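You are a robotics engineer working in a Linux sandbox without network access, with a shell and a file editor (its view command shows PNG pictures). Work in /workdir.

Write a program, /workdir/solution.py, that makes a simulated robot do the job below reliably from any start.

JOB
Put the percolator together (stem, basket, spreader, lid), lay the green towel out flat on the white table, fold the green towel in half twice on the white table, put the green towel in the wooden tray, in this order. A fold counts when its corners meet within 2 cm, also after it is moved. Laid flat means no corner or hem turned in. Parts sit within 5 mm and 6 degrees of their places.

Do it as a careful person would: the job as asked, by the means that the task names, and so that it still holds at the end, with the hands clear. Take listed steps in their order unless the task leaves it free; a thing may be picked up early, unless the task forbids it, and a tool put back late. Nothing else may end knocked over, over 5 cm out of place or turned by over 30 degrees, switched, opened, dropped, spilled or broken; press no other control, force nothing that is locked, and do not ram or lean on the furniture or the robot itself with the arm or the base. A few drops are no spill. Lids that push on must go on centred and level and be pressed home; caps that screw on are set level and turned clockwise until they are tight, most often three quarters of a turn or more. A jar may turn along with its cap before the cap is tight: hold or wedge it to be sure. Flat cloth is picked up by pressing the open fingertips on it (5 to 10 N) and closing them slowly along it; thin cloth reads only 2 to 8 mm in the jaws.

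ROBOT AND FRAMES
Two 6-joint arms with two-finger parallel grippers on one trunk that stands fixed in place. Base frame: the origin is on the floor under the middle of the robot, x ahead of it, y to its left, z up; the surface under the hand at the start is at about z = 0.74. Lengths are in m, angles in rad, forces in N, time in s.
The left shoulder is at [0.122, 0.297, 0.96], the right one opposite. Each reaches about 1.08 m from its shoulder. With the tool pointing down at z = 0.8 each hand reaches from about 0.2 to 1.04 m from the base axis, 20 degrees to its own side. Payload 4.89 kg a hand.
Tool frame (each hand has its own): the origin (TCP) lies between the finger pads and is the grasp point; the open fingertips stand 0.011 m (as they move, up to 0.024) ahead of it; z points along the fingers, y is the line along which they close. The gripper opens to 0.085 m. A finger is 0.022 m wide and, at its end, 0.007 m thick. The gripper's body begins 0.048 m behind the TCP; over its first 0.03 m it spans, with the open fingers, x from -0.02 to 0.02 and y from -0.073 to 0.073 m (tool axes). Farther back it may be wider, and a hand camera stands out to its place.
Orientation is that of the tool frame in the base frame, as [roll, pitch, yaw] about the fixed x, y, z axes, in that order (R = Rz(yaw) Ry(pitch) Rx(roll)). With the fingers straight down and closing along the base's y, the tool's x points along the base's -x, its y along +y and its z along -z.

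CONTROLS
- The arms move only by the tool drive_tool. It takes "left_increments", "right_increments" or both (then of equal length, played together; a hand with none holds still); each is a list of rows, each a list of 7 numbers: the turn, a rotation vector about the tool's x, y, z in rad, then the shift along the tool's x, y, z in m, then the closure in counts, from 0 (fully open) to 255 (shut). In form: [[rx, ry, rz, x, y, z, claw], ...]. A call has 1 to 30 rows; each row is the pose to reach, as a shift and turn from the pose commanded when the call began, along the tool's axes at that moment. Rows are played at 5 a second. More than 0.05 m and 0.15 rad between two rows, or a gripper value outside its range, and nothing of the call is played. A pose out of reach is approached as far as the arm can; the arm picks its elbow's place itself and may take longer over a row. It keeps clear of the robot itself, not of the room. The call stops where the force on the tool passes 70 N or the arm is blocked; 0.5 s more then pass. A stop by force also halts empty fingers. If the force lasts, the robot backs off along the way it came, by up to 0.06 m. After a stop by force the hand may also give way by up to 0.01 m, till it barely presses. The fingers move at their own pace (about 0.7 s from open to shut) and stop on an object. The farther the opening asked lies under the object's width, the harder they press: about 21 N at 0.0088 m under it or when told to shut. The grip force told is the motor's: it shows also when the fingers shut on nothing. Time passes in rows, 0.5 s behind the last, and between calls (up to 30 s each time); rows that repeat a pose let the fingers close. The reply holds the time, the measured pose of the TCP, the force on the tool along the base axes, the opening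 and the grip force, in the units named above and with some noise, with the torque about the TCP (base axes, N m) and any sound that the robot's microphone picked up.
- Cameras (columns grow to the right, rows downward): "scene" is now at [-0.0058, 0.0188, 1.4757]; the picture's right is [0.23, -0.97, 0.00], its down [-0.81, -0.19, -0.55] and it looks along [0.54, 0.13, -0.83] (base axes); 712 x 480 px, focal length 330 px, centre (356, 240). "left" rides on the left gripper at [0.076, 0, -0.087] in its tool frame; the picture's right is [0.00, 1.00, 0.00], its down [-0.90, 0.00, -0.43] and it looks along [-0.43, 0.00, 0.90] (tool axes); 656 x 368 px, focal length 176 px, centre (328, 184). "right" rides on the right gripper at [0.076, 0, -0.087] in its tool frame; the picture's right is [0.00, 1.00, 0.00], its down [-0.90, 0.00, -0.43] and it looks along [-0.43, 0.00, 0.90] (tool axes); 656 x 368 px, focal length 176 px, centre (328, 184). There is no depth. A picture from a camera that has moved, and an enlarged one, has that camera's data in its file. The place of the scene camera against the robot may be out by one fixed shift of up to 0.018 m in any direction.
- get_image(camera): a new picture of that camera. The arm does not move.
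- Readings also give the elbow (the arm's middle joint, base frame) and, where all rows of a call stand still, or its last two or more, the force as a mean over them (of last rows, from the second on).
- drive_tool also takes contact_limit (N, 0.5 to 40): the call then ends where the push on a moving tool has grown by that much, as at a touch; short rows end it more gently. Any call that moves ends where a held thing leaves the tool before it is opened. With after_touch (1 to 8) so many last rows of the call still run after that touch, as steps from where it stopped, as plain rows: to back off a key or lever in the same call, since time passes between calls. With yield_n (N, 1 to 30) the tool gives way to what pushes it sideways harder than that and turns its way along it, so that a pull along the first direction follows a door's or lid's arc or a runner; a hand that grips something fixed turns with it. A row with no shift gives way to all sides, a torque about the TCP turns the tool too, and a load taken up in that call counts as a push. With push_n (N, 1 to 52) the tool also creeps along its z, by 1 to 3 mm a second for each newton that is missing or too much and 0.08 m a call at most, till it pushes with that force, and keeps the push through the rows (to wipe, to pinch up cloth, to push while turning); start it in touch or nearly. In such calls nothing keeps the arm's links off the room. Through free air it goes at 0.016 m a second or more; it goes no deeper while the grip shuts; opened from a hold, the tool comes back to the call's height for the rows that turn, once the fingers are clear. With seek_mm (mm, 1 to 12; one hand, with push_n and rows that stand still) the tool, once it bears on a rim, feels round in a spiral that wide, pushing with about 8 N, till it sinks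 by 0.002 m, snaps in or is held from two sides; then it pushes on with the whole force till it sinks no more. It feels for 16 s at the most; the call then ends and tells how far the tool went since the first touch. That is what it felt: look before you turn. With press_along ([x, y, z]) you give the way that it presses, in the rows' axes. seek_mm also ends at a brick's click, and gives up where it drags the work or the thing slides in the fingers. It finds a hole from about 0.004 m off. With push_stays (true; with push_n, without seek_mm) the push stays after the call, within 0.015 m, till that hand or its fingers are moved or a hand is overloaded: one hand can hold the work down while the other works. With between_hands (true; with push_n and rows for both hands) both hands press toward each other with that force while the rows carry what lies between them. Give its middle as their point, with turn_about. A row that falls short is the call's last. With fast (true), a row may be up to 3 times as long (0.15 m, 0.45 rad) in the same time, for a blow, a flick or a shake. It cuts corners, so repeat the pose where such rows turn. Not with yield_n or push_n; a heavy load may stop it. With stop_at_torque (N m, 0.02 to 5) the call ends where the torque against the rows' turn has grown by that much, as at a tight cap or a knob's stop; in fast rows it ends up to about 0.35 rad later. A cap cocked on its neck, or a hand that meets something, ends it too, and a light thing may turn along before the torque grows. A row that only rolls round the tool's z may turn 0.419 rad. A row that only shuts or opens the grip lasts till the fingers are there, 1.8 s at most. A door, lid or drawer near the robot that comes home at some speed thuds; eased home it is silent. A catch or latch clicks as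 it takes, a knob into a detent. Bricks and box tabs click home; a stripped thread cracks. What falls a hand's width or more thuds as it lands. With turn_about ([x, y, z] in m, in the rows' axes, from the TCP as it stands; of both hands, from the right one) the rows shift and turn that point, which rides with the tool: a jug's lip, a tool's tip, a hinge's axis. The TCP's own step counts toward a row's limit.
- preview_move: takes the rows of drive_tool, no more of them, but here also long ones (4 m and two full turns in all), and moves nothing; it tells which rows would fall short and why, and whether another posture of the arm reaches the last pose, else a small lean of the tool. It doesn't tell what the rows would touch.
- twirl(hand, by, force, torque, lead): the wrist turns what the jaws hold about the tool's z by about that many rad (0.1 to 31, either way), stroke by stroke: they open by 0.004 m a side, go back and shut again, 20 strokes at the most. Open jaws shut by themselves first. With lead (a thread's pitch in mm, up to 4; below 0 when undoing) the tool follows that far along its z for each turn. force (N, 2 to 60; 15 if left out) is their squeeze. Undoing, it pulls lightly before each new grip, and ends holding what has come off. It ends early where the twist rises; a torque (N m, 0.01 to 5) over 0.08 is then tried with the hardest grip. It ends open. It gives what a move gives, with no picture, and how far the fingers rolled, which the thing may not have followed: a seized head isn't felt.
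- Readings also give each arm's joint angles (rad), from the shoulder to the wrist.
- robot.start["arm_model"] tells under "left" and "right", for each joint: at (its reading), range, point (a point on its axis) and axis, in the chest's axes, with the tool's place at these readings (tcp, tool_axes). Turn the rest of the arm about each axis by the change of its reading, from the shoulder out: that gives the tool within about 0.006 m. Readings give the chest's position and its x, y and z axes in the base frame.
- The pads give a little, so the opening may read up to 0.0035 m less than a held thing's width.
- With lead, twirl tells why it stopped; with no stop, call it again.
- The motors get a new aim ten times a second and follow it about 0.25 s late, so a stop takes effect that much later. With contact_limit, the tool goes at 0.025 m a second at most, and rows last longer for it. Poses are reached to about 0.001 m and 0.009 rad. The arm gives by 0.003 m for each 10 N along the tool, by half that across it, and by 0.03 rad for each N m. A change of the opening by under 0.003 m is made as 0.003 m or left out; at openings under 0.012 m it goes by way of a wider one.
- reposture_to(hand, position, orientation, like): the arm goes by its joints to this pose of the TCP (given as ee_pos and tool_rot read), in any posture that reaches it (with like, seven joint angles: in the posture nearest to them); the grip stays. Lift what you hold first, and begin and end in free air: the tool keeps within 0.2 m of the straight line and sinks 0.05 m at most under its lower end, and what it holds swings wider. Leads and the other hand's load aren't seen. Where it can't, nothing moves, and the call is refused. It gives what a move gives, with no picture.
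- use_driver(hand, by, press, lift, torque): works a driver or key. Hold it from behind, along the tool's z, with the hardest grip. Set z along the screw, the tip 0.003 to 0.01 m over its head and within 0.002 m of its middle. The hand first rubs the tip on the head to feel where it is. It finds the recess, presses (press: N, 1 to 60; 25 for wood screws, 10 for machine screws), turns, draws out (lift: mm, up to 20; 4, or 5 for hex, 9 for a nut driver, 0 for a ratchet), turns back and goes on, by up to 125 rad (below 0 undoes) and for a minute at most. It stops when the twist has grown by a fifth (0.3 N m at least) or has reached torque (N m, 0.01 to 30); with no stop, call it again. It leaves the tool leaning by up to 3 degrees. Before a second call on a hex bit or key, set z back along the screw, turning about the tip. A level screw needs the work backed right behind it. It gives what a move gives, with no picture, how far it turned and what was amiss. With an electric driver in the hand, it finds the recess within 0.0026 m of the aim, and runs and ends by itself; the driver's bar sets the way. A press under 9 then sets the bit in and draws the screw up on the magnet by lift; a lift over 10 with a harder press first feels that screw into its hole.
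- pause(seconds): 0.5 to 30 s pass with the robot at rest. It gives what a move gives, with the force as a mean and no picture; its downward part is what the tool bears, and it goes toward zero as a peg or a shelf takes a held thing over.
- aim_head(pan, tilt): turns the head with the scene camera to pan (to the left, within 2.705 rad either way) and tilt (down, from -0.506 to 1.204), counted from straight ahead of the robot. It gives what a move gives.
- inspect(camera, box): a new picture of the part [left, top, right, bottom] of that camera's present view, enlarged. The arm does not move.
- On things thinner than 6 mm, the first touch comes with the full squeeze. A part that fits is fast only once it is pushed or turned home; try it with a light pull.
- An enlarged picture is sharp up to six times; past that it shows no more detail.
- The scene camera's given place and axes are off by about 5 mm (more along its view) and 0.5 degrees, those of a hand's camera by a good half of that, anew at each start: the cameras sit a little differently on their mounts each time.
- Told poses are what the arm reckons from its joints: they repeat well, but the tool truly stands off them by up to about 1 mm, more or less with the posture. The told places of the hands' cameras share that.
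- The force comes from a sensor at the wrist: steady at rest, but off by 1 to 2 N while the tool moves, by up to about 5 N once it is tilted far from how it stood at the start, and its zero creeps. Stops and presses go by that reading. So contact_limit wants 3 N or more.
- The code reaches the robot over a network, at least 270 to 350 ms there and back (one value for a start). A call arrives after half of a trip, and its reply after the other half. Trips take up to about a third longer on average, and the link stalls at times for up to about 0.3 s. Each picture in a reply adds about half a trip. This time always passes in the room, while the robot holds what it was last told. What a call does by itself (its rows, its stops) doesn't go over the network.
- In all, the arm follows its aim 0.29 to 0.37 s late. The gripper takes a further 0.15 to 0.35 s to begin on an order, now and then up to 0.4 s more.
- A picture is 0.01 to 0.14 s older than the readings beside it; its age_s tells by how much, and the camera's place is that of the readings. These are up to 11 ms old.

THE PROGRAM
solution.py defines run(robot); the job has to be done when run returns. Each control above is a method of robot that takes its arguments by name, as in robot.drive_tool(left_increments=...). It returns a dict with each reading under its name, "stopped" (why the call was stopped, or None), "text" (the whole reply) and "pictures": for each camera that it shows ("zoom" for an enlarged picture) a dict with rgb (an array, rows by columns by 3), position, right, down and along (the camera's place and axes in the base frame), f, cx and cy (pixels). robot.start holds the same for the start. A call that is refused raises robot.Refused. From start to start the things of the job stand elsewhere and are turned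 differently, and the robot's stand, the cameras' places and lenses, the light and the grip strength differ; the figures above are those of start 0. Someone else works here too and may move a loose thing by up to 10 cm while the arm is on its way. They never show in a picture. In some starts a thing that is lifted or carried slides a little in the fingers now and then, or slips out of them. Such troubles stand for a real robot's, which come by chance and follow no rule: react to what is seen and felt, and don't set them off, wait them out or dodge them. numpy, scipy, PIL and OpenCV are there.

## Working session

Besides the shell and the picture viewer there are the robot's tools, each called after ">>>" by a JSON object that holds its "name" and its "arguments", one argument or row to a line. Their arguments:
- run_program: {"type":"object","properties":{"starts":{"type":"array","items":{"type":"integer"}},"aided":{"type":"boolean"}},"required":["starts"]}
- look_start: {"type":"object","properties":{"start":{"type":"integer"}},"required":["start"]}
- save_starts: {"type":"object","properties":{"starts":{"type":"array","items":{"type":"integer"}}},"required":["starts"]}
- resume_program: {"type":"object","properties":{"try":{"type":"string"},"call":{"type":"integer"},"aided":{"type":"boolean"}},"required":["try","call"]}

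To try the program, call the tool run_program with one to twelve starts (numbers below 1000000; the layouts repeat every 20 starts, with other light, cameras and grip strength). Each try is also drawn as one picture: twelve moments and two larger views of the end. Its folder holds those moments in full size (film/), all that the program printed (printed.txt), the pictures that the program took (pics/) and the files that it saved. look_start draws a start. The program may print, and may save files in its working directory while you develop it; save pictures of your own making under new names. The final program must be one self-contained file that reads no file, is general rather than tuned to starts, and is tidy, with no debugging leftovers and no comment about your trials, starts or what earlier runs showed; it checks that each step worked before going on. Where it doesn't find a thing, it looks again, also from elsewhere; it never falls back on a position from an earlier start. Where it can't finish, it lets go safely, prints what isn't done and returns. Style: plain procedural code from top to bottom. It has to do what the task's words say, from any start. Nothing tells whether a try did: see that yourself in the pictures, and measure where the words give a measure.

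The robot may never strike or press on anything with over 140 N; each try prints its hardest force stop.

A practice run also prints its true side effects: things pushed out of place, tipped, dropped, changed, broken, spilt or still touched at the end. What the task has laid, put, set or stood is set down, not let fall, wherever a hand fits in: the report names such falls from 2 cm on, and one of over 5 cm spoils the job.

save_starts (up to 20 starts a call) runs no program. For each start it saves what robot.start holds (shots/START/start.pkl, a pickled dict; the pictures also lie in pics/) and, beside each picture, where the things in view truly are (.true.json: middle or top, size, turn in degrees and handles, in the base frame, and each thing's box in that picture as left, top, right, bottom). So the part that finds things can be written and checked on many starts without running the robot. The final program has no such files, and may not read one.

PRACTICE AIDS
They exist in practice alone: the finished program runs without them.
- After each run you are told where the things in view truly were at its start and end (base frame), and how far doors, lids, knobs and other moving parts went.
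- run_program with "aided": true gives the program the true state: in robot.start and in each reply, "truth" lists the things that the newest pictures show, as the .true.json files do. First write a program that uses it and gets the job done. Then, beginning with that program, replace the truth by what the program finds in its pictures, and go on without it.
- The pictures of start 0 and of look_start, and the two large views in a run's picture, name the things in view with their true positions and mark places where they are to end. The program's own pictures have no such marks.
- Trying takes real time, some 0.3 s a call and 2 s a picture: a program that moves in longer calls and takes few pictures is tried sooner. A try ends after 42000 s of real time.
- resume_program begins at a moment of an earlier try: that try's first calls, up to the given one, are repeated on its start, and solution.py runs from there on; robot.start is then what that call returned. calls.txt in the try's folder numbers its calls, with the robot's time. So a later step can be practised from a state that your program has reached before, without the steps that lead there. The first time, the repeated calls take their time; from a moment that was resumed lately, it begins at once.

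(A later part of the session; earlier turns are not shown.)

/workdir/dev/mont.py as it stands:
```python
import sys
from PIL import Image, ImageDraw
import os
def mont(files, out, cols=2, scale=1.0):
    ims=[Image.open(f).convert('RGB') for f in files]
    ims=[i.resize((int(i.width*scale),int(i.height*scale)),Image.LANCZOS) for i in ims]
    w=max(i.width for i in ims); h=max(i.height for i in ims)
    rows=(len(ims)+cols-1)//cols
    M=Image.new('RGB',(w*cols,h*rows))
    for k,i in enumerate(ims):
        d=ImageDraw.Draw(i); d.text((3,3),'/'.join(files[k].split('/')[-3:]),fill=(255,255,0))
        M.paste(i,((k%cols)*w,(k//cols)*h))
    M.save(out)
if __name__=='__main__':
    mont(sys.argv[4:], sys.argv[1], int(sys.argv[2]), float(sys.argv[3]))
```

View /workdir/tmp/a.png

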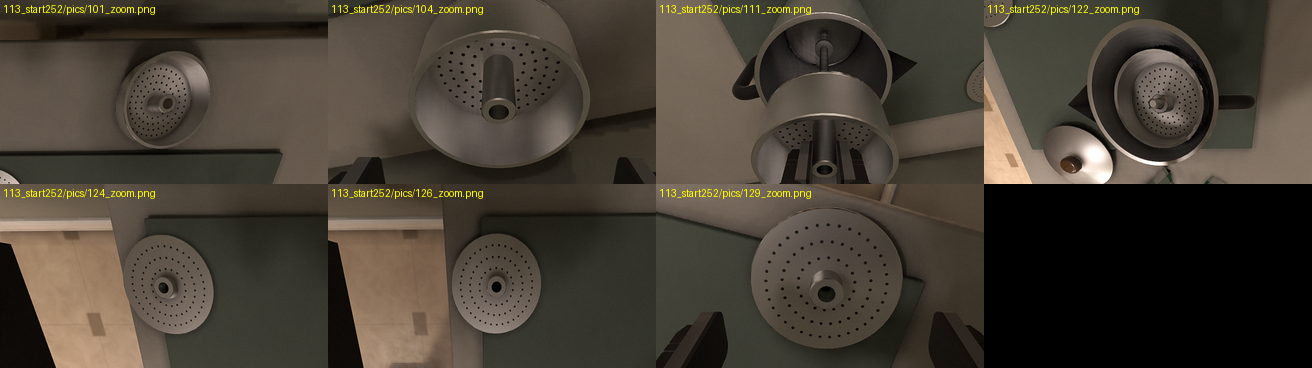

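```bash
cd /workdir && cmp solution.py tmp/final_112.py && wc -l solution.py && cat src/c_percolator.py
```

```text
1961 solution.py


# ---------------------------------------------------------------- the percolator
# rings: the circular edges. top: the height of the rod, tube, hub or knob that the part is held by; thick: its
# diameter; deep: how far the fingers reach down it; lean: how far they may lean; seat: its base over the pot's.

PARTS = {
    'pot': {'rings': [(0.0508, 0.13), (0.047, 0.13)], 'top': 0.13},
    'stem': {'rings': [(0.0451, 0.0024)], 'top': 0.124, 'thick': 0.007, 'deep': 0.03, 'lean': 0.55, 'seat': 0.004},
    'basket': {'rings': [(0.0409, 0.04), (0.0379, 0.04), (0.0074, 0.04), (0.0044, 0.04)],
               'top': 0.04, 'thick': 0.015, 'deep': 0.018, 'lean': 0.35, 'seat': 0.064},
    'spreader': {'rings': [(0.0427, 0.0027), (0.0085, 0.016), (0.0042, 0.016)],
                 'top': 0.016, 'thick': 0.017, 'deep': 0.0105, 'lean': 0.25, 'seat': 0.104},
    'lid': {'rings': [(0.0517, 0.008), (0.0125, 0.0314)], 'top': 0.037, 'thick': 0.026, 'deep': 0.014, 'lean': 0.35, 'seat': 0.123},
}
ORDER = ('stem', 'basket', 'spreader', 'lid')
ROD_RINGS = [(0.009, 0.0616), (0.004, 0.122), (0.0026, 0.124)]
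LOOSE = [0.01, 0.01, 0.01, 0.1, 0.1]
OVER_POT = 0.95


def shape_of(name):
    return circles(*PARTS[name]['rings'])


def point_on(place, height):
    return place[:3] + height * axes_at(place)[:, 2]


def seat_of(name, raised=0.0):
    return np.array([*point_on(S['pot'], PARTS[name]['seat'] + raised), *S['pot'][3:]])


def tipped(place, pivot, turn):
    """A place turned about a point by a rotation vector."""
    R = Rot.from_rotvec(turn).as_matrix()
    z = R @ axes_at(place)[:, 2]
    return np.array([*(pivot + R @ (place[:3] - pivot)), z[0] / z[2], z[1] / z[2], 0])


def carried(place, q0, q1):
    """Where a held part goes as the hand goes from one pose to another."""
    return shifted(tipped(place, q0[:3], Rot.from_matrix(axes(q1) @ axes(q0).T).as_rotvec()), q1[:3] - q0[:3])


def carrying_to(q, place, goal):
    """The pose that brings a part, held at pose q, from its place to another."""
    a, b = axes_at(place)[:, 2], axes_at(goal)[:, 2]
    R = Rot.from_rotvec(unit(np.cross(a, b)) * math.acos(min(1, a @ b))).as_matrix()
    return pose_of(goal[:3] + R @ (q[:3] - place[:3]), R @ axes(q), q[3])


def part_scores(name, pics, middle, size):
    """For every cell round a point, how much it looks like this part standing there."""
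    rings = PARTS[name]['rings']
    score = shape_scores(mosaic(pics, middle, size, 0.002, BOARD + rings[0][1]), circles(rings[0]))
    maps = mosaic(pics, middle, size, 0.002, BOARD + (0.016 if name == 'stem' else rings[-1][1]))
    hole, knob = [cv2.dilate(np.clip(m, 0, 1), np.ones((5, 5))) for m in (maps['holes'] / 0.4, -maps['tint'] / 0.25)]
    mark = {'pot': score, 'stem': 1 - np.maximum(hole, knob), 'basket': hole, 'spreader': hole, 'lid': knob}[name]
    return score * (0.6 + 0.6 * mark) * (inset(S['table'], maps['xy']) > 0), maps['xy']


def overview(names, wide=False):
    """Looks over the draining board, or more widely round it, and notes these parts' rough places."""
    pics, middle, scores = [], S['board']['at'], {}
    for offset in ((-0.1, -0.09), (-0.1, 0.08), (0.12, 0.08), (0.12, -0.09)) + wide * ((0.3, 0.0), (0.2, -0.27), (-0.05, -0.27)):
        travel('left', camera_over('left', middle + offset, 1.08, -QUARTER), 1.08)
        pics.append(picture('left', np.append(middle + offset - [0, 0.02], BOARD), 0.18))
    for name in names:
        scores[name], xy = part_scores(name, pics, middle, (1.0, 1.0) if wide else (0.7, 0.6))
    free = np.ones(xy.shape[:2]) if 'pot' in names else np.linalg.norm(xy - S['pot'][:2], axis=2) > 0.06
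    while scores:
        name = max(scores, key=lambda n: (scores[n] * free).max())
        score = scores.pop(name) * free
        S[name] = np.array([*xy.reshape(-1, 2)[score.argmax()], BOARD, 0, 0, 0])
        free = free * (np.linalg.norm(xy - S[name][:2], axis=2) > 0.06)
        dbg('  overview', name, S[name][:2], score.max())


def look_aslant(point, radius, side):
    """A picture of a point from above and a little from the robot's side (-1) or the far side (1)."""
    z = max(S['over'], point[2] + 0.06)
    travel('left', camera_over('left', point[:2] + [0.38 * side * (z + 0.087 - point[2]), 0], z, -QUARTER), z)
    return picture('left', point, radius)


def locate(name, guess, rise=0.005):
    """The exact place of a part that stands near a guess, once two views agree on it; else None."""
    (radius, height), last = PARTS[name]['rings'][0], None
    for tries, side in enumerate((1, -1, 0.7, -0.7)):
        centre = point_on(guess, height)
        guesses = [guess] + [tipped(guess, centre, 0.17 * np.append(heading(k * QUARTER), 0)) for k in range(4)]
        place, share = find_shape(shape_of(name), look_aslant(centre, radius + 0.035, side), guesses, (0.022, rise), LOOSE)
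        dbg_part('  seen', name, place, share)
        if share < 0.45:
            if tries and last is None:
                break
        elif last is not None and max(apart(point_on(place, height), point_on(last, height)) / 0.0015, apart(place[3:], last[3:]) / 0.03) < tries + 1:
            return (place + last) / 2
        else:
            guess = last = place
    return None


def find_part(name, others=()):
    """Finds a part where it last was, or else anywhere near the draining board."""
    for tries in range(5):
        if tries and not (name == 'stem' and tries % 2 == 0 and raise_stem()):
            overview([name, *others], wide=tries > 1)
        place = locate(name, S[name])
        if place is not None:
            if np.hypot(*place[3:5]) < 0.035:
                place = np.array([*point_on(place, PARTS[name]['rings'][0][1])[:2], place[2], 0, 0, 0])
            S[name] = place
            return
    raise Unfinished(f'the {name} was not found standing on the table')


def seated(name):
    """How far beside the pot's axis a part sits, if it does sit on its seat; else None."""
    rings = ROD_RINGS if name == 'stem' else PARTS[name]['rings']
    for side in (1, -1):
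        pic = look_aslant(point_on(S['pot'], 0.125), 0.07, side * 0.7)
        pot, pot_share = find_shape(shape_of('pot'), pic, [S['pot']], (0.004, 0), [0.01, 0.01])
        place, share = find_shape(circles(*rings), pic, [seat_of(name)], (0.004, 0.003 * (name != 'stem')), [0.003] * 2 + [0.003, 0.03, 0.03] * (name != 'stem'))
        hub_share = find_shape(circles(*rings[-2 + (name == 'lid'):]), pic, [place], (0, 0), [0.0005] * 2)[1]
        offset = place[:3] - seat_of(name)[:3] - (pot - S['pot'])[:3] * (name != 'lid')
        dbg_part('  seated', name, place, share)
        dbg('    offset', offset, 'hub', hub_share, 'pot', pot[:2] - S['pot'][:2], pot_share)
        if share > 0.5 and hub_share > 0.35 and (name == 'lid' or pot_share > 0.45) and np.linalg.norm(offset) < 0.004 and apart(place[3:5], S['pot'][3:5]) < 0.07:
            return offset * [1, 1, 0]
    return None


def grip_pose(name, place, yaw, lean):
    """The pose that holds a part by its top, the jaws closing square to its axis and leaning about that line."""
    part = PARTS[name]
    R = axes_at(place) @ axes(pose((0, 0), 0, yaw)) @ Rot.from_euler('y', lean).as_matrix()
    deep = part['deep'] - 0.011 * abs(math.sin(lean))
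    return pose_of(point_on(place, part['top'] - deep / 2) + (deep / 2 - fingertips(part['thick'])) * R[:, 2], R, yaw)


def choose_grip(name):
    """The most upright grip on a part that leaves the arm room and keeps the hand off the pot."""
    def cost(yaw, lean):
        q = grip_pose(name, S[name], yaw, lean)
        crowded = max(0, 0.025 - off_pot(*body('left', q), 0.06, 0.13)) * (apart(S[name][:2], S['pot'][:2]) > 0.04)
        return 40 * max(0, 0.022 - room('left', q)) + 20 * crowded + abs(lean) + 0.03 * abs(yaw + QUARTER)
    leans = np.linspace(-1, 1, 11) * PARTS[name]['lean']
    yaw, lean = min(((yaw, lean) for yaw in np.radians(np.arange(-135, 181, 15)) for lean in leans), key=lambda g: cost(*g))
    dbg('  grip', name, yaw, lean, cost(yaw, lean), room('left', grip_pose(name, S[name], yaw, lean)))
    return grip_pose(name, S[name], yaw, lean)


def holds(name):
    return abs(opening('left') - PARTS[name]['thick']) < 0.005


def let_go(name, up=UP):
    set_jaws('left', PARTS[name]['thick'] + 0.014)
    move({'left': shifted(here('left'), (PARTS[name]['deep'] + 0.025) * up)}, step=0.02)
    S['over'] = OVER_POT
    move({'left': at_height(here('left'), max(here('left')[2], OVER_POT))}, width=0.085)


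def pick_up(name):
    """Takes hold of a part and lifts it a little. Gives its place in the hand, or None."""
    part, place, grip = PARTS[name], S[name], choose_grip(name)
    S['grip'] = grip
    up = axes_at(place)[:, 2] if name == 'basket' else UP
    travel('left', shifted(grip, (part['deep'] + 0.02) * up), OVER_POT + 0.01, step=0.035)
    radius, height = part['rings'][0]
    again, share = find_shape(shape_of(name), picture('left', point_on(place, height), radius + 0.015), [place], (0.005, 0), [0.01, 0.01])
    dbg_part('  before the grip', name, again, share)
    if share > 0.3 and apart(again[:2], place[:2]) < 0.003:
        set_jaws('left', part['thick'] + 0.02)
        if move({'left': grip}, step=0.005, contact_limit=5) or apart(here('left')[:3], grip[:3]) < 0.003:
            set_jaws('left', 0)
            q = measured('left')
            if holds(name) and move({'left': shifted(here('left'), 0.02 * up)}, step=0.01) and holds(name):
                S['over'] = max(OVER_POT, point_on(S['pot'], 0.16)[2] + q[2] - place[2])
                return carried(place, q, measured('left'))
    let_go(name, up)
    return None


def put_in(name, held, offset):
    """Brings the held part over the pot, looks at both, and lowers it onto its seat.
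    Gives whether it got there, and where the part now is."""
    part, q = PARTS[name], measured('left')
    hover = PARTS['pot']['top'] + 0.025 - part['seat']
    for _ in range(5):
        travel('left', carrying_to(q, held, shifted(seat_of(name, hover), 0.015 * heading(q[3]))), S['over'], step=0.03)
        held, q = carried(held, q, measured('left')), measured('left')
        if not holds(name):
            break
        pic = picture('left', (point_on(held, part['rings'][0][1]) + point_on(S['pot'], 0.13)) / 2, 0.075)
        pivot, hinge = point_on(held, part['top'] - part['deep'] / 2), axes(q)[:, 1]
        seen, share = find_shape(shape_of(name), pic, [tipped(held, pivot, a * hinge) for a in np.arange(-3, 4) * 0.1], (0.008, 0.008), LOOSE)
        pot, pot_share = find_shape(shape_of('pot'), pic, [S['pot']], (0.004, 0), [0.01, 0.01])
        dbg('  in hand #%d' % S['n'], seen - held, share, 'pot', pot[:2] - S['pot'][:2], pot_share)
        if share < 0.3:
            break
        held, slid = seen, apart(seen[:3], held[:3]) > 0.004 or apart(seen[3:], held[3:]) > 0.06
        if pot_share < 0.2 or apart(pot[:2], S['pot'][:2]) > 0.002:
            find_part('pot')
            continue
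        if slid:
            continue
        aims = [carrying_to(q, held, shifted(seat_of(name, raised), offset)) for raised in (hover - 0.017, hover - 0.037, 0.005, -0.006)]
        move({'left': aims[0]}, step=0.01)
        if name in ('spreader', 'lid') or (move({'left': aims[1]}, step=0.002, contact_limit=3) and move({'left': aims[2]}, step=0.005, contact_limit=3)):
            move({'left': aims[3]}, step=0.002, contact_limit=4)
        if name != 'stem' and here('left')[2] > aims[2][2] - 0.002:
            play({'left': [(here('left'), 0)] * 3}, push_n=10, seek_mm=3, press_along=[float(v) for v in -axes(here('left'))[2]])
        elif name == 'lid':
            move({'left': shifted(here('left'), -0.006 * UP)}, step=0.001, contact_limit=10)
        held, q = carried(held, q, measured('left')), measured('left')
        dbg('  lowered to', held[:3] - seat_of(name)[:3], S['last']['left_force'])
        if held[2] - seat_of(name)[2] < 0.003:
            return True, held
    return False, held


def put_back(name, held):
    """Sets a held part down where it was taken from."""
    goal = carrying_to(S['grip'], carried(held, measured('left'), S['grip']), S[name])
    travel('left', shifted(goal, 0.03 * UP), S['over'], step=0.03)
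    move({'left': shifted(goal, -0.005 * UP)}, step=0.003, contact_limit=4)


def fit_in(name, offset):
    """Puts one part on its seat, and gives how far beside the pot's axis it then sits."""
    later = ORDER[ORDER.index(name) + 1:]
    crooked = None
    for _ in range(6):
        if crooked is None:
            find_part(name, later)
        else:
            S[name], crooked = crooked, None
        held = pick_up(name)
        if held is None:
            continue
        home, held = put_in(name, held, offset)
        if not home and holds(name):
            put_back(name, held)
        let_go(name)
        sits = seated(name) if home else None
        if sits is None:
            find_part('pot')
            sits = seated(name)
        if sits is not None:
            return sits
        if home and name != 'stem':
            crooked = locate(name, seat_of(name, 0.02), rise=0.025)
    raise Unfinished(f'the {name} is not on its seat')


def assemble():
    S['over'] = OVER_POT
    views = [((0.04, 0.0), 0.95, -QUARTER), ((-0.07, 0.0), 0.96, 0), ((0.0, -0.11), 1.06, 0), ((0.0, -0.07), 0.96, QUARTER),
             ((0.08, 0.0), 1.02, 2 * QUARTER), ((0.0, 0.09), 1.0, 2 * QUARTER)]
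    for tries in range(3):
        overview(['pot', *ORDER], wide=tries > 0)
        S['pot'][2] = BOARD if inset(S['board'], S['pot'][:2]) > 0 else TABLE
        pot = calibrate('left', shape_of('pot'), S['pot'], 0.075, views)
        if pot is not None:
            break
    else:
        raise Unfinished('the pot was not found')
    S['pot'], offset = pot * [1, 1, 1, 0, 0, 0], np.zeros(3)
    find_furniture()
    for name in ORDER:
        offset = fit_in(name, offset * (name != 'lid'))
        dbg('DONE', name)
    S['assembled'] = True
```

```bash
cd /workdir && cat runs/113_start252/printed.txt; sed -n 120,175p runs/113_start252/calls.txt; ls runs/113_start252/pics | tail -40; cat dev/r11.py; cat src/z_run.py
```

```text
Stopped, because the pot was not found standing on the table. Not done: put the percolator together, lay the towel flat, fold the towel twice, put the towel in the tray.
120 257.7 s inspect
121 260.7 s drive_tool
122 261.1 s inspect
123 264.9 s drive_tool
124 265.2 s inspect
125 267.3 s drive_tool
126 269.7 s drive_tool
127 272.0 s drive_tool
128 273.4 s drive_tool
129 276.7 s drive_tool
130 277.1 s inspect
131 279.5 s drive_tool
132 279.9 s inspect
133 282.4 s drive_tool
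134 283.8 s drive_tool
135 301.4 s drive_tool
136 303.3 s drive_tool
137 305.3 s drive_tool
138 306.6 s drive_tool
139 308.6 s drive_tool
140 310.5 s drive_tool
141 310.8 s inspect
142 313.4 s drive_tool
143 313.7 s inspect
144 316.7 s drive_tool
145 317.0 s inspect
146 319.7 s drive_tool
147 320.0 s inspect
148 322.7 s drive_tool
149 323.1 s inspect
150 325.7 s drive_tool
151 326.1 s inspect
152 328.4 s drive_tool
153 328.7 s inspect
154 331.2 s drive_tool
155 331.6 s inspect
156 334.5 s drive_tool
157 334.8 s inspect
158 337.6 s drive_tool
159 337.9 s inspect
160 340.6 s drive_tool
161 340.9 s inspect
162 343.6 s drive_tool
163 343.9 s inspect
164 346.6 s drive_tool
165 346.9 s inspect
166 350.3 s drive_tool
167 350.6 s inspect
168 353.3 s drive_tool
169 353.6 s inspect
170 357.8 s drive_tool
171 358.1 s inspect
172 360.7 s drive_tool
173 361.0 s inspect
174 364.0 s drive_tool
175 364.3 s inspect
204_zoom.json
204_zoom.png
206_zoom.json
206_zoom.png
208_zoom.json
208_zoom.png
210_zoom.json
210_zoom.png
212_zoom.json
212_zoom.png
214_zoom.json
214_zoom.png
216_zoom.json
216_zoom.png
219_zoom.json
219_zoom.png
221_zoom.json
221_zoom.png
223_zoom.json
223_zoom.png
225_zoom.json
225_zoom.png
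227_zoom.json
227_zoom.png
229_zoom.json
229_zoom.png
231_zoom.json
231_zoom.png
234_zoom.json
234_zoom.png
236_zoom.json
236_zoom.png
238_zoom.json
238_zoom.png
240_zoom.json
240_zoom.png
242_zoom.json
242_zoom.png
244_zoom.json
244_zoom.png


# ---------------------------------------------------------------- the job

def do_towel(to_do):
    """Lays the towel flat, folds it twice and puts it away; where a step turns out badly, it starts over."""
    steps = list(to_do)
    find_work_place()
    for tries in range(4):
        if tries:
            to_do[:] = steps
            put_down()
            fetch_from_tray()
        sheet = lay_flat()
        dbg_towel('FLAT')
        to_do.pop(0)
        pack = first_fold(sheet) and second_fold(smooth_pack(sheet['at'] - [0.05, 0], np.pi, 2))
        if pack:
            dbg_towel('FOLDED')
            to_do.pop(0)
            if put_away(pack):
                dbg_towel('AWAY')
                to_do.pop(0)
                return
    raise Unfinished('the towel did not stay evenly folded')


def stand_clear():
    """Puts down any cloth that is still held, and takes both hands away."""
    try:
        if S.get('assembled'):
            put_down()
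        bring({h: parking(h) for h in HANDS})
    except S['robot'].Refused as trouble:
        print(f'The hands could not be taken away: {trouble}')


def run(robot):
    to_do = ['put the percolator together', 'lay the towel flat', 'fold the towel twice', 'put the towel in the tray']
    begin(robot)
    try:
        survey()
        park('right')
        assemble()
        to_do.pop(0)
        do_towel(to_do)
        print('The job is done.')
    except (Unfinished, robot.Refused) as trouble:
        print(f'Stopped, because {trouble}. Not done: {", ".join(to_do)}.')
    stand_clear()
    dbg('END', to_do)

from numpy import array
S200 = {'table': {'score': 0.6278624274103185, 'at': array([0.6775, 0.1475]), 'turn': 0.0, 'size': array([0.82, 1.27])}, 'board': {'score': 0.6285925603122723, 'at': array([0.4735, 0.5455]), 'turn': 0.0, 'size': array([0.35, 0.25])}, 'tray': {'score': 0.9526012797818451, 'at': array([ 0.5535, -0.2465]), 'turn': 0.3141592653589793, 'size': array([0.3  , 0.225])}, 'mount': {'left': array([-0.0006922 ,  0.00293764,  0.00273414, -0.00027634, -0.00195221,
        0.00428884]), 'right': array([-0.00268684,  0.00264524,  0.00099456, -0.00044613, -0.00489639,
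       -0.00200148])}, 'pot': array([0.53475137, 0.48511173, 0.749     , 0.        , 0.        ,
       0.        ])}

def rub2(corners, i, out, force):
    yaws = (-QUARTER, 0, QUARTER)
    at = corners[i] - 0.02 * outward(corners, i)
    ways = [[{h: reaching(h, at + s * out, 0.004, yaw, 0.53), other(h): reaching(other(h), at - behind * out, 0.004, pin_yaw, 0.53)} for s in (-0.02, 0.06)]
            for behind in (0.14, 0.18, 0.22, 0.26) for h in HANDS for yaw in yaws for pin_yaw in yaws]
    start, end = max(ways, key=lambda keys: min(0.02, *map(margin, keys)))
    hand, pin = start
    dbg('rub', start, margin(start), margin(end))
    if min(margin(start), margin(end)) > 0 and bring({h: at_height(q, TABLE + 0.08) for h, q in start.items()}, 0.0):
        move({h: shifted(q, 0.005 * UP) for h, q in start.items()}, step=0.02)
        push = press(HANDS, force)
        move({pin: shifted(here(pin), -0.005 * UP)}, hold=2)
        for t in (0.33, 0.67, 1):
            move({hand: at_height(start[hand] + t * (end[hand] - start[hand]), here(hand)[2])}, step=0.008, push_n=push)
            dbg('rubbed', S['last'][hand + '_force'], S['last'][pin + '_force'], here(hand)[2])
            dbg_snap(hand, 'rub')
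        move({h: shifted(here(h), 0.06 * UP) for h in HANDS})

def run(robot):
    if robot.start['clock'] < 300:
        restore(robot); S['assembled'] = False; S['over'] = OVER_POT
        overview(list(ORDER))
        dbg('raised', raise_stem())
        dbg('fit', fit_in('stem', np.zeros(3)))
        return
    S0.clear(); S0.update(S200)
    restore(robot)
    whole = fit_sheet(look_at_towel(S['spot']))
    i = whole['tips'].argmax()
    rub_out(whole['corners'], i)
    for k in (1, 3, 1):
        c = fit_sheet(look_at_towel(S['spot']))['corners']; dbg_towel('STATE #%d' % S['n'])
        rub2(c, i, unit(c[i] - c[i ^ k]), 10)
    fit_sheet(look_at_towel(S['spot'])); dbg_towel('STATE #%d' % S['n'])


# ---------------------------------------------------------------- the job

def do_towel(to_do):
    """Lays the towel flat, folds it twice and puts it away; where a step turns out badly, it starts over."""
    steps = list(to_do)
    find_work_place()
    for tries in range(5):
        if tries:
            to_do[:] = steps
            put_down()
            fetch_from_tray()
        sheet = lay_flat()
        dbg_towel('FLAT')
        to_do.pop(0)
        pack = first_fold(sheet) and second_fold(smooth_pack(sheet['at'] - [0.05, 0], np.pi, 2))
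        if pack:
            dbg_towel('FOLDED')
            to_do.pop(0)
            if put_away(pack):
                dbg_towel('AWAY')
                to_do.pop(0)
                return
    raise Unfinished('the towel did not stay evenly folded')


def stand_clear():
    """Puts down any cloth that is still held, and takes both hands away."""
    try:
        if S.get('assembled'):
            put_down()
        bring({h: parking(h) for h in HANDS})
    except S['robot'].Refused as trouble:
        print(f'The hands could not be taken away: {trouble}')


def run(robot):
    to_do = ['put the percolator together', 'lay the towel flat', 'fold the towel twice', 'put the towel in the tray']
    begin(robot)
    try:
        survey()
        park('right')
        assemble()
        to_do.pop(0)
        do_towel(to_do)
        print('The job is done.')
    except (Unfinished, robot.Refused) as trouble:
        print(f'Stopped, because {trouble}. Not done: {", ".join(to_do)}.')
    stand_clear()
    dbg('END', to_do)
```

```bash
cd /workdir && ls runs/113_start252/pics/*.png | sed 's/.*\///' | tr '\n' ' '; cd runs/113_start252/pics && python3 /workdir/dev/mont.py /workdir/tmp/a.png 4 0.6 145_zoom.png 147_zoom.png 150_zoom.png 152_zoom.png 159_zoom.png 161_zoom.png 171_zoom.png 173_zoom.png 175_zoom.png 178_zoom.png; cd /workdir; cat tmp/t11.py; cat dev/debug.py
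```

```text
000_left.png 000_right.png 000_scene.png 002_left.png 003_right.png 006_zoom.png 008_zoom.png 011_zoom.png 013_zoom.png 016_zoom.png 020_zoom.png 022_zoom.png 025_zoom.png 027_zoom.png 030_zoom.png 032_zoom.png 035_zoom.png 037_zoom.png 040_zoom.png 042_zoom.png 046_zoom.png 049_zoom.png 051_zoom.png 059_zoom.png 071_zoom.png 073_zoom.png 076_zoom.png 078_zoom.png 084_zoom.png 087_zoom.png 089_zoom.png 091_zoom.png 094_zoom.png 096_zoom.png 099_zoom.png 101_zoom.png 104_zoom.png 111_zoom.png 122_zoom.png 124_zoom.png 126_zoom.png 129_zoom.png 136_zoom.png 145_zoom.png 147_zoom.png 150_zoom.png 152_zoom.png 159_zoom.png 161_zoom.png 171_zoom.png 173_zoom.png 175_zoom.png 178_zoom.png 180_zoom.png 182_zoom.png 184_zoom.png 186_zoom.png 188_zoom.png 191_zoom.png 193_zoom.png 195_zoom.png 197_zoom.png 199_zoom.png 201_zoom.png 204_zoom.png 206_zoom.png 208_zoom.png 210_zoom.png 212_zoom.png 214_zoom.png 216_zoom.png 219_zoom.png 221_zoom.png 223_zoom.png 225_zoom.png 227_zoom.png 229_zoom.png 231_zoom.png 234_zoom.png 236_zoom.png 238_zoom.png 240_zoom.png 242_zoom.png 244_zoom.png import sys
exec(open('/workdir/dev/replay.py').read().split("if __name__")[0])
def dbg(*a): pass
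def dbg_sheet(rim,tips,hems,short): S['t']=(tips[:,0].round(2),hems.max(1).round(2),(short*1000).round())
def view(pics,mid,size,px):
    v=[plan_view(p,mid,size,size[0]/px,TABLE+0.002) for p in pics]
    w=[np.where(s,np.linalg.norm(xy-p['position'][:2],axis=2),9) for (_,s,xy),p in zip(v,pics)]
    im=np.where((w[0]<w[1])[...,None],v[0][0],v[1][0])[::-1,::-1]
    return np.ascontiguousarray(np.clip(im*200/np.percentile(im,90),0,255).astype(np.uint8))
ims=[]
for s in sys.argv[2:]:
    P,T=open_try(sys.argv[1]+'_'+s)
    for k in sorted(P)[::-1]:
        if k+1 in P:
            pics=[load(P[k]),load(P[k+1])]; cloth=dye_map(pics)
            if cloth['spread']>0.88:
                sh=fit_sheet(cloth); print(s,k,*S['t'])
                im=cv2.resize(view(pics,sh['at'],(0.52,0.36),390),(270,390)); cv2.putText(im,s,(3,14),0,0.5,(255,0,0),1); ims.append(im); break
ims+=[0*ims[0]]*(-len(ims)%6)
cv2.imwrite('/workdir/tmp/a.png',np.vstack([np.hstack(ims[i:i+6]) for i in range(0,len(ims),6)])[...,::-1])

import pickle, time, traceback
np.set_printoptions(precision=4, suppress=True, linewidth=200, legacy='1.25')
_T0 = time.time()
LIMIT = 1300
NAMES = {'pot': 'percolator pot', 'stem': 'pump stem', 'basket': 'coffee basket', 'spreader': 'spreader disc', 'lid': 'percolator lid'}
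def _fmt(a):
    if isinstance(a, (float, np.floating)): return '%.3f' % a
    if isinstance(a, (tuple, list)): return '(' + ' '.join(_fmt(x) for x in a) + ')'
    return str(a)
def dbg(*a):
    with open('log.txt', 'a') as f:
        f.write('%3d %4.0f/%d ' % (S.get('calls', 0), S['last'].get('clock', 0), time.time() - _T0) + ' '.join(_fmt(x) for x in a) + '\n')
def truth():
    return S.get('truth', {})
def dbg_picture(pic):
    S['n'] = S.get('n', 0) + 1
    pickle.dump({'pic': pic, 'truth': truth(), 'asked': dict(S['asked']), 'call': S.get('calls', 0), 'S': {k: S[k] for k in ('table', 'board', 'tray', 'mount', 'pot') if k in S}}, open('shot%03d.pkl' % S['n'], 'wb'))
def dbg_part(tag, name, place, share):
    t = truth().get(NAMES[name])
    e = ''
    if t:
        e = 'err %s tilt %.1f/%d' % (np.round(1000 * (point_on(place, PARTS[name]['top'] / 2) - t['centre'] + ([0.0105, 0, 0] if name == 'pot' else 0)), 1), math.degrees(math.atan(np.hypot(*place[3:5]))), t['tilt'])
    dbg(tag, name, '#%d' % S['n'], place[:5], share, e)
def dbg_furniture():
    S.setdefault('furn', {}).update({k: v for k, v in truth().items() if k in FURN.values()})
    dbg('furniture', *[(k, S[k]['score'], S[k]['at'], S[k]['turn'], 'err', np.round(1000 * (S[k]['at'] - S['furn'][n].get('top', S['furn'][n].get('centre'))[:2])) if n in S['furn'] else '?') for k, n in FURN.items()])
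def dbg_scene(tag):
    if not S.get('peek', True): return
    r = S['robot'].inspect(camera='scene', box=[200, 40, 620, 323])
    S['k'] = S.get('k', 0) + 1
    cv2.imwrite('peek%02d_%s.png' % (S['k'], tag), r['pictures']['zoom']['rgb'][..., ::-1])
    dbg_towel('    peek%02d %s' % (S['k'], tag))
def dbg_towel(tag):
    t = truth().get('green towel')
    if t:
        C = np.array(t['own_corners'])
        dbg(tag, str(np.round(C * 1000).astype(int).tolist()).replace(' ', ''), 'open', t['lies_open'], 'top', t['top_z'], 'd01,02,03,12,13,23', [int(1000 * apart(C[i], C[j])) for i in range(4) for j in range(i + 1, 4)])
def dbg_corners(cloth, corners):
    t = truth().get('green towel')
    C = np.array(t['own_corners'])[:, :2] if t else np.zeros((1, 2))
    dbg('  corners #%d' % S['n'], *['%.2f c%d:%d' % (c['score'], np.linalg.norm(C - c['at'], axis=1).argmin(), 1000 * np.linalg.norm(C - c['at'], axis=1).min()) for c in corners[:6]])
    dbg_towel('    truth')
def dbg_sheet(rim, tips, hems, short):
    t = truth().get('green towel')
    C = np.array(t['own_corners']) if t else np.zeros((4, 3))
    d = np.linalg.norm(rim[:, :1] - C[None, :, :2], axis=2)
    dbg('  sheet', ' '.join('c%d:%2d z%2d b%.2f h%.2f s%2d |' % (d[i].argmin(), 1000 * d[i].min(), 1000 * C[d[i].argmin(), 2] - 740, tips[i, 0], hems[i].max(), 1000 * short[i]) for i in range(4)), t and t['lies_open'], t and t['top_z'])
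def dbg_pack(corners, lengths, spread):
    dbg('  pack #%d' % S['n'], np.round(lengths.T.ravel() * 1000), 'fill', spread * LONG * SHORT / np.prod(lengths.mean(0)))
    dbg_towel('    truth')
def dbg_snap(hand, tag):
    snap(hand, tip(hand), 0.09, tag)
def dbg_pinched(hands):
    dbg('  pinched', *[(h, here(h)[:4], '%.4f' % opening(h), '%.0f' % S['last'][h + '_grip_force']) for h in hands])
    if S.get('more'):
        picture('left', tip('left'), 0.05); dbg_towel('   ')
def dbg_fetch():
    if time.time() - _T0 < 4200:
        fetch_from_tray(); look_at_towel(S['middle']); dbg_towel('FETCHED'); look_at_tray()
FURN = {'table': 'white table', 'board': 'draining board', 'tray': 'linen tray'}
class _Spy:
    def __init__(self, robot):
        self._r = robot; self.start = robot.start; self.Refused = robot.Refused
    def __getattr__(self, k):
        f = getattr(self._r, k)
        def g(**kw):
            if time.time() - _T0 > LIMIT: raise TimeoutError('real time')
            r = f(**kw)
            S['calls'] = S.get('calls', 0) + 1
            t = r.get('truth')
            if t and r.get('pictures'):
                S['truth'] = {o['name']: o for o in (t['things'] if isinstance(t, dict) else t)}
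            return r
        return g
def _safe(f):
    def g(*a, **k):
        try: return f(*a, **k)
        except Exception: dbg('DBG FAILED', traceback.format_exc()[-200:])
    return g
for _k in [k for k in globals() if k.startswith('dbg_')]: globals()[_k] = _safe(globals()[_k])
_run = run
def run(robot):
    try:
        _run(_Spy(robot))
    except Exception:
        dbg(" | ".join(traceback.format_exc().strip().split("\n")[-4:]))
        print(traceback.format_exc()[-150:])
    dbg('real time %.0f' % (time.time() - _T0))
def restore(robot):
    S.update(robot=robot, lens={}, mount={h: np.zeros(6) for h in HANDS})
    S['last'] = robot.pause(seconds=0.5)
    S['asked'] = {h: measured(h) for h in HANDS}
    S['width'] = {h: opening(h) if opening(h) > 0.012 else 0.0 for h in HANDS}
    for h in HANDS:
        pic, q = robot.get_image(camera=h)['pictures'][h], measured(h)
        R = axes(q)
        S['lens'][h] = dict(pic, position=R.T @ (pic['position'] - q[:3]), **{k: R.T @ pic[k] for k in ('right', 'down', 'along')})
    S.update(S0); S['assembled'] = True
    find_work_place()
def true_corners():
    return np.array(truth()['green towel']['own_corners'])
def snap(hand, at, radius, tag):
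    p = picture(hand, np.asarray(at, float), radius)
    S['k'] = S.get('k', 0) + 1
    cv2.imwrite('peek%02d_%s.png' % (S['k'], tag), p['rgb'][..., ::-1])
    dbg_towel('    peek%02d %s' % (S['k'], tag))
```

View /workdir/tmp/a.png

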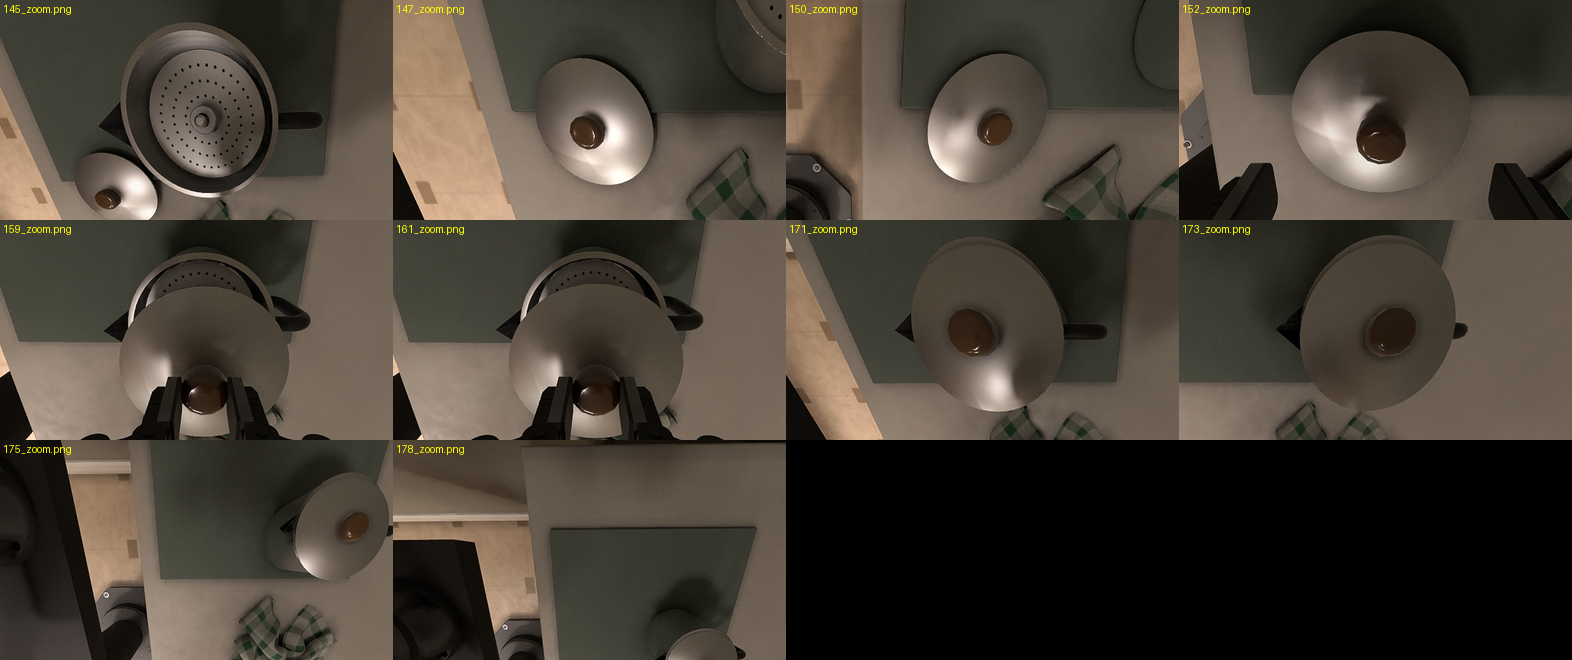

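```bash
cd /workdir && ls -d runs/113_* runs/112_* | tr '\n' ' '; python3 tmp/t11.py 113 248 250 253 255 257 258 259; cat dev/build.py; cat dev/replay.py
```

```text
runs/112_start240 runs/112_start241 runs/112_start242 runs/112_start243 runs/112_start244 runs/112_start245 runs/112_start246 runs/112_start247 runs/112_start249 runs/112_start251 runs/112_start254 runs/112_start256 runs/113_start248 runs/113_start250 runs/113_start252 runs/113_start253 runs/113_start255 runs/113_start257 runs/113_start258 runs/113_start259 248 431 [0.12 0.63 0.   0.22] [0.15 0.27 0.04 0.17] [13. 13. -1. 19.]
250 594 [0.18 0.   0.04 0.06] [0.1  0.03 0.07 0.1 ] [11. 10.  7. 11.]
253 280 [0.   0.02 0.05 0.03] [0.04 0.22 0.1  0.04] [12. 15.  8. 10.]
255 279 [0.02 0.03 0.04 0.1 ] [0.08 0.08 0.06 0.1 ] [ 3. 17. 10. 21.]
257 256 [0.   0.09 0.03 0.07] [0.04 0.09 0.06 0.05] [12. 13.  5. 11.]
258 803 [0.13 0.41 0.01 0.49] [0.17 0.16 0.09 0.25] [19. 12. 12. 19.]
259 258 [0.01 0.04 0.01 0.02] [0.04 0.06 0.06 0.05] [ 3. 15.  6. 15.]
"""build.py dev|final [run file] [shot file for S0]"""
import sys, glob, re, pickle
import numpy as np
files = sorted(glob.glob('/workdir/src/[a-y]_*.py')) + [sys.argv[2] if len(sys.argv) > 2 else '/workdir/src/z_run.py']
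s = ''.join(open(f).read() for f in files)
if sys.argv[1] == 'dev':
    s += open('/workdir/dev/debug.py').read()
    if len(sys.argv) > 3:
        np.set_printoptions(legacy='1.25')
        s += '\nfrom numpy import array\nS0 = ' + repr(pickle.load(open(sys.argv[3], 'rb'))['S']) + '\n'
else:
    s = ''.join(l for l in s.splitlines(True) if not re.match(r'\s*dbg(_\w+)?\(', l))
compile(s, 'solution.py', 'exec')
open('/workdir/solution.py', 'w').write(s)
print(len(s.splitlines()), 'lines')
import dis, builtins, types
_g={}; _c=compile(open('/workdir/solution.py').read(),'solution.py','exec'); exec(_c,_g)
_used=set()
def _walk(c):
    for i in dis.get_instructions(c):
        if i.opname in('LOAD_GLOBAL','LOAD_NAME'):
            _used.add(i.argval)
            if i.argval not in _g and not hasattr(builtins,i.argval): print('UNDEFINED',i.argval,'in',c.co_name)
    for k in c.co_consts:
        if isinstance(k,types.CodeType): _walk(k)
_walk(_c); print('unused:',[k for k in _g if k not in _used and not k.startswith(('_','dbg')) and k not in('run','restore','true_corners')])
"""replay.py RUN_START size [first last]: top views of all paired looks of an unaided try -> tmp/a.png"""
import sys, glob, json, pickle, os
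src = ''.join(open(f).read() for f in sorted(glob.glob('/workdir/src/[a-z]_*.py')))
exec(src); exec(open('/workdir/dev/debug.py').read().split('class _Spy')[0])
def dbg(*a): print(' '.join(_fmt(x) for x in a))
def load(f):
    j = json.load(open(f[:-3] + 'json'))
    return {**{k: np.array(v) if isinstance(v, list) else v for k, v in j.items()}, 'rgb': cv2.imread(f)[..., ::-1].copy()}
def open_try(name):
    r, s = name.split('_'); d = '/workdir/runs/%s_start%s' % (r, s)
    same = [x for x in sorted(glob.glob('/workdir/runs/09[5-9]_start*')) if int(x.split('start')[1]) % 20 == int(s) % 20 and os.path.exists(x + '/shot045.pkl')]
    S.update(pickle.load(open(same[-1] + '/shot045.pkl', 'rb'))['S']); S['n'] = 0; S['assembled'] = True
    return {int(os.path.basename(f).split('_')[0]): f for f in glob.glob(d + '/pics/*zoom.png')}, {int(l.split()[0]): float(l.split()[1]) for l in open(d + '/calls.txt')}
if __name__ == '__main__':
    P, T = open_try(sys.argv[1]); size = float(sys.argv[2]); lo, hi = map(int, sys.argv[3:5]) if sys.argv[3:] else (100, 9999)
    px, cols, ims = int(os.environ.get('PX', 320)), int(os.environ.get('COLS', 5)), []
    for k in sorted(P):
        if k + 1 in P and lo <= k <= hi:
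            pics = [load(P[k]), load(P[k + 1])]; cloth = dye_map(pics)
            if len(cloth['points']) < 500: continue
            print('LOOK', k, T.get(k,0), 'spread %.2f' % cloth['spread'])
            if cloth['spread'] > 0.55 and find_near_hem(cloth) and cloth['spread'] > 0.88: fit_sheet(cloth)
            mid = (cloth['points'].min(0) + cloth['points'].max(0)) / 2
            if cloth['spread'] < 0.52:
                _, sides, ang = cv2.minAreaRect(cloth['points'].astype(np.float32)); find_pack(cloth, math.radians(ang) + QUARTER * (sides[0] > sides[1]))
            v = [plan_view(p, mid, (size, size), size / px, TABLE + 0.002) for p in pics]
            w = [np.where(s, np.linalg.norm(xy - p['position'][:2], axis=2), 9) for (_, s, xy), p in zip(v, pics)]
            im = np.where((w[0] < w[1])[..., None], v[0][0], v[1][0])[::-1, ::-1]
            im = np.ascontiguousarray(np.clip(im * 200 / np.percentile(im, 90), 0, 255).astype(np.uint8))
            cv2.putText(im, '%d @%d %.2f,%.2f' % (k, T.get(k,0), *mid), (3, 14), 0, 0.45, (255, 0, 0), 1); ims.append(im)
    ims += [0 * ims[0]] * (-len(ims) % cols)
    cv2.imwrite('/workdir/tmp/a.png', np.vstack([np.hstack(ims[i:i + cols]) for i in range(0, len(ims), cols)])[..., ::-1])
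```

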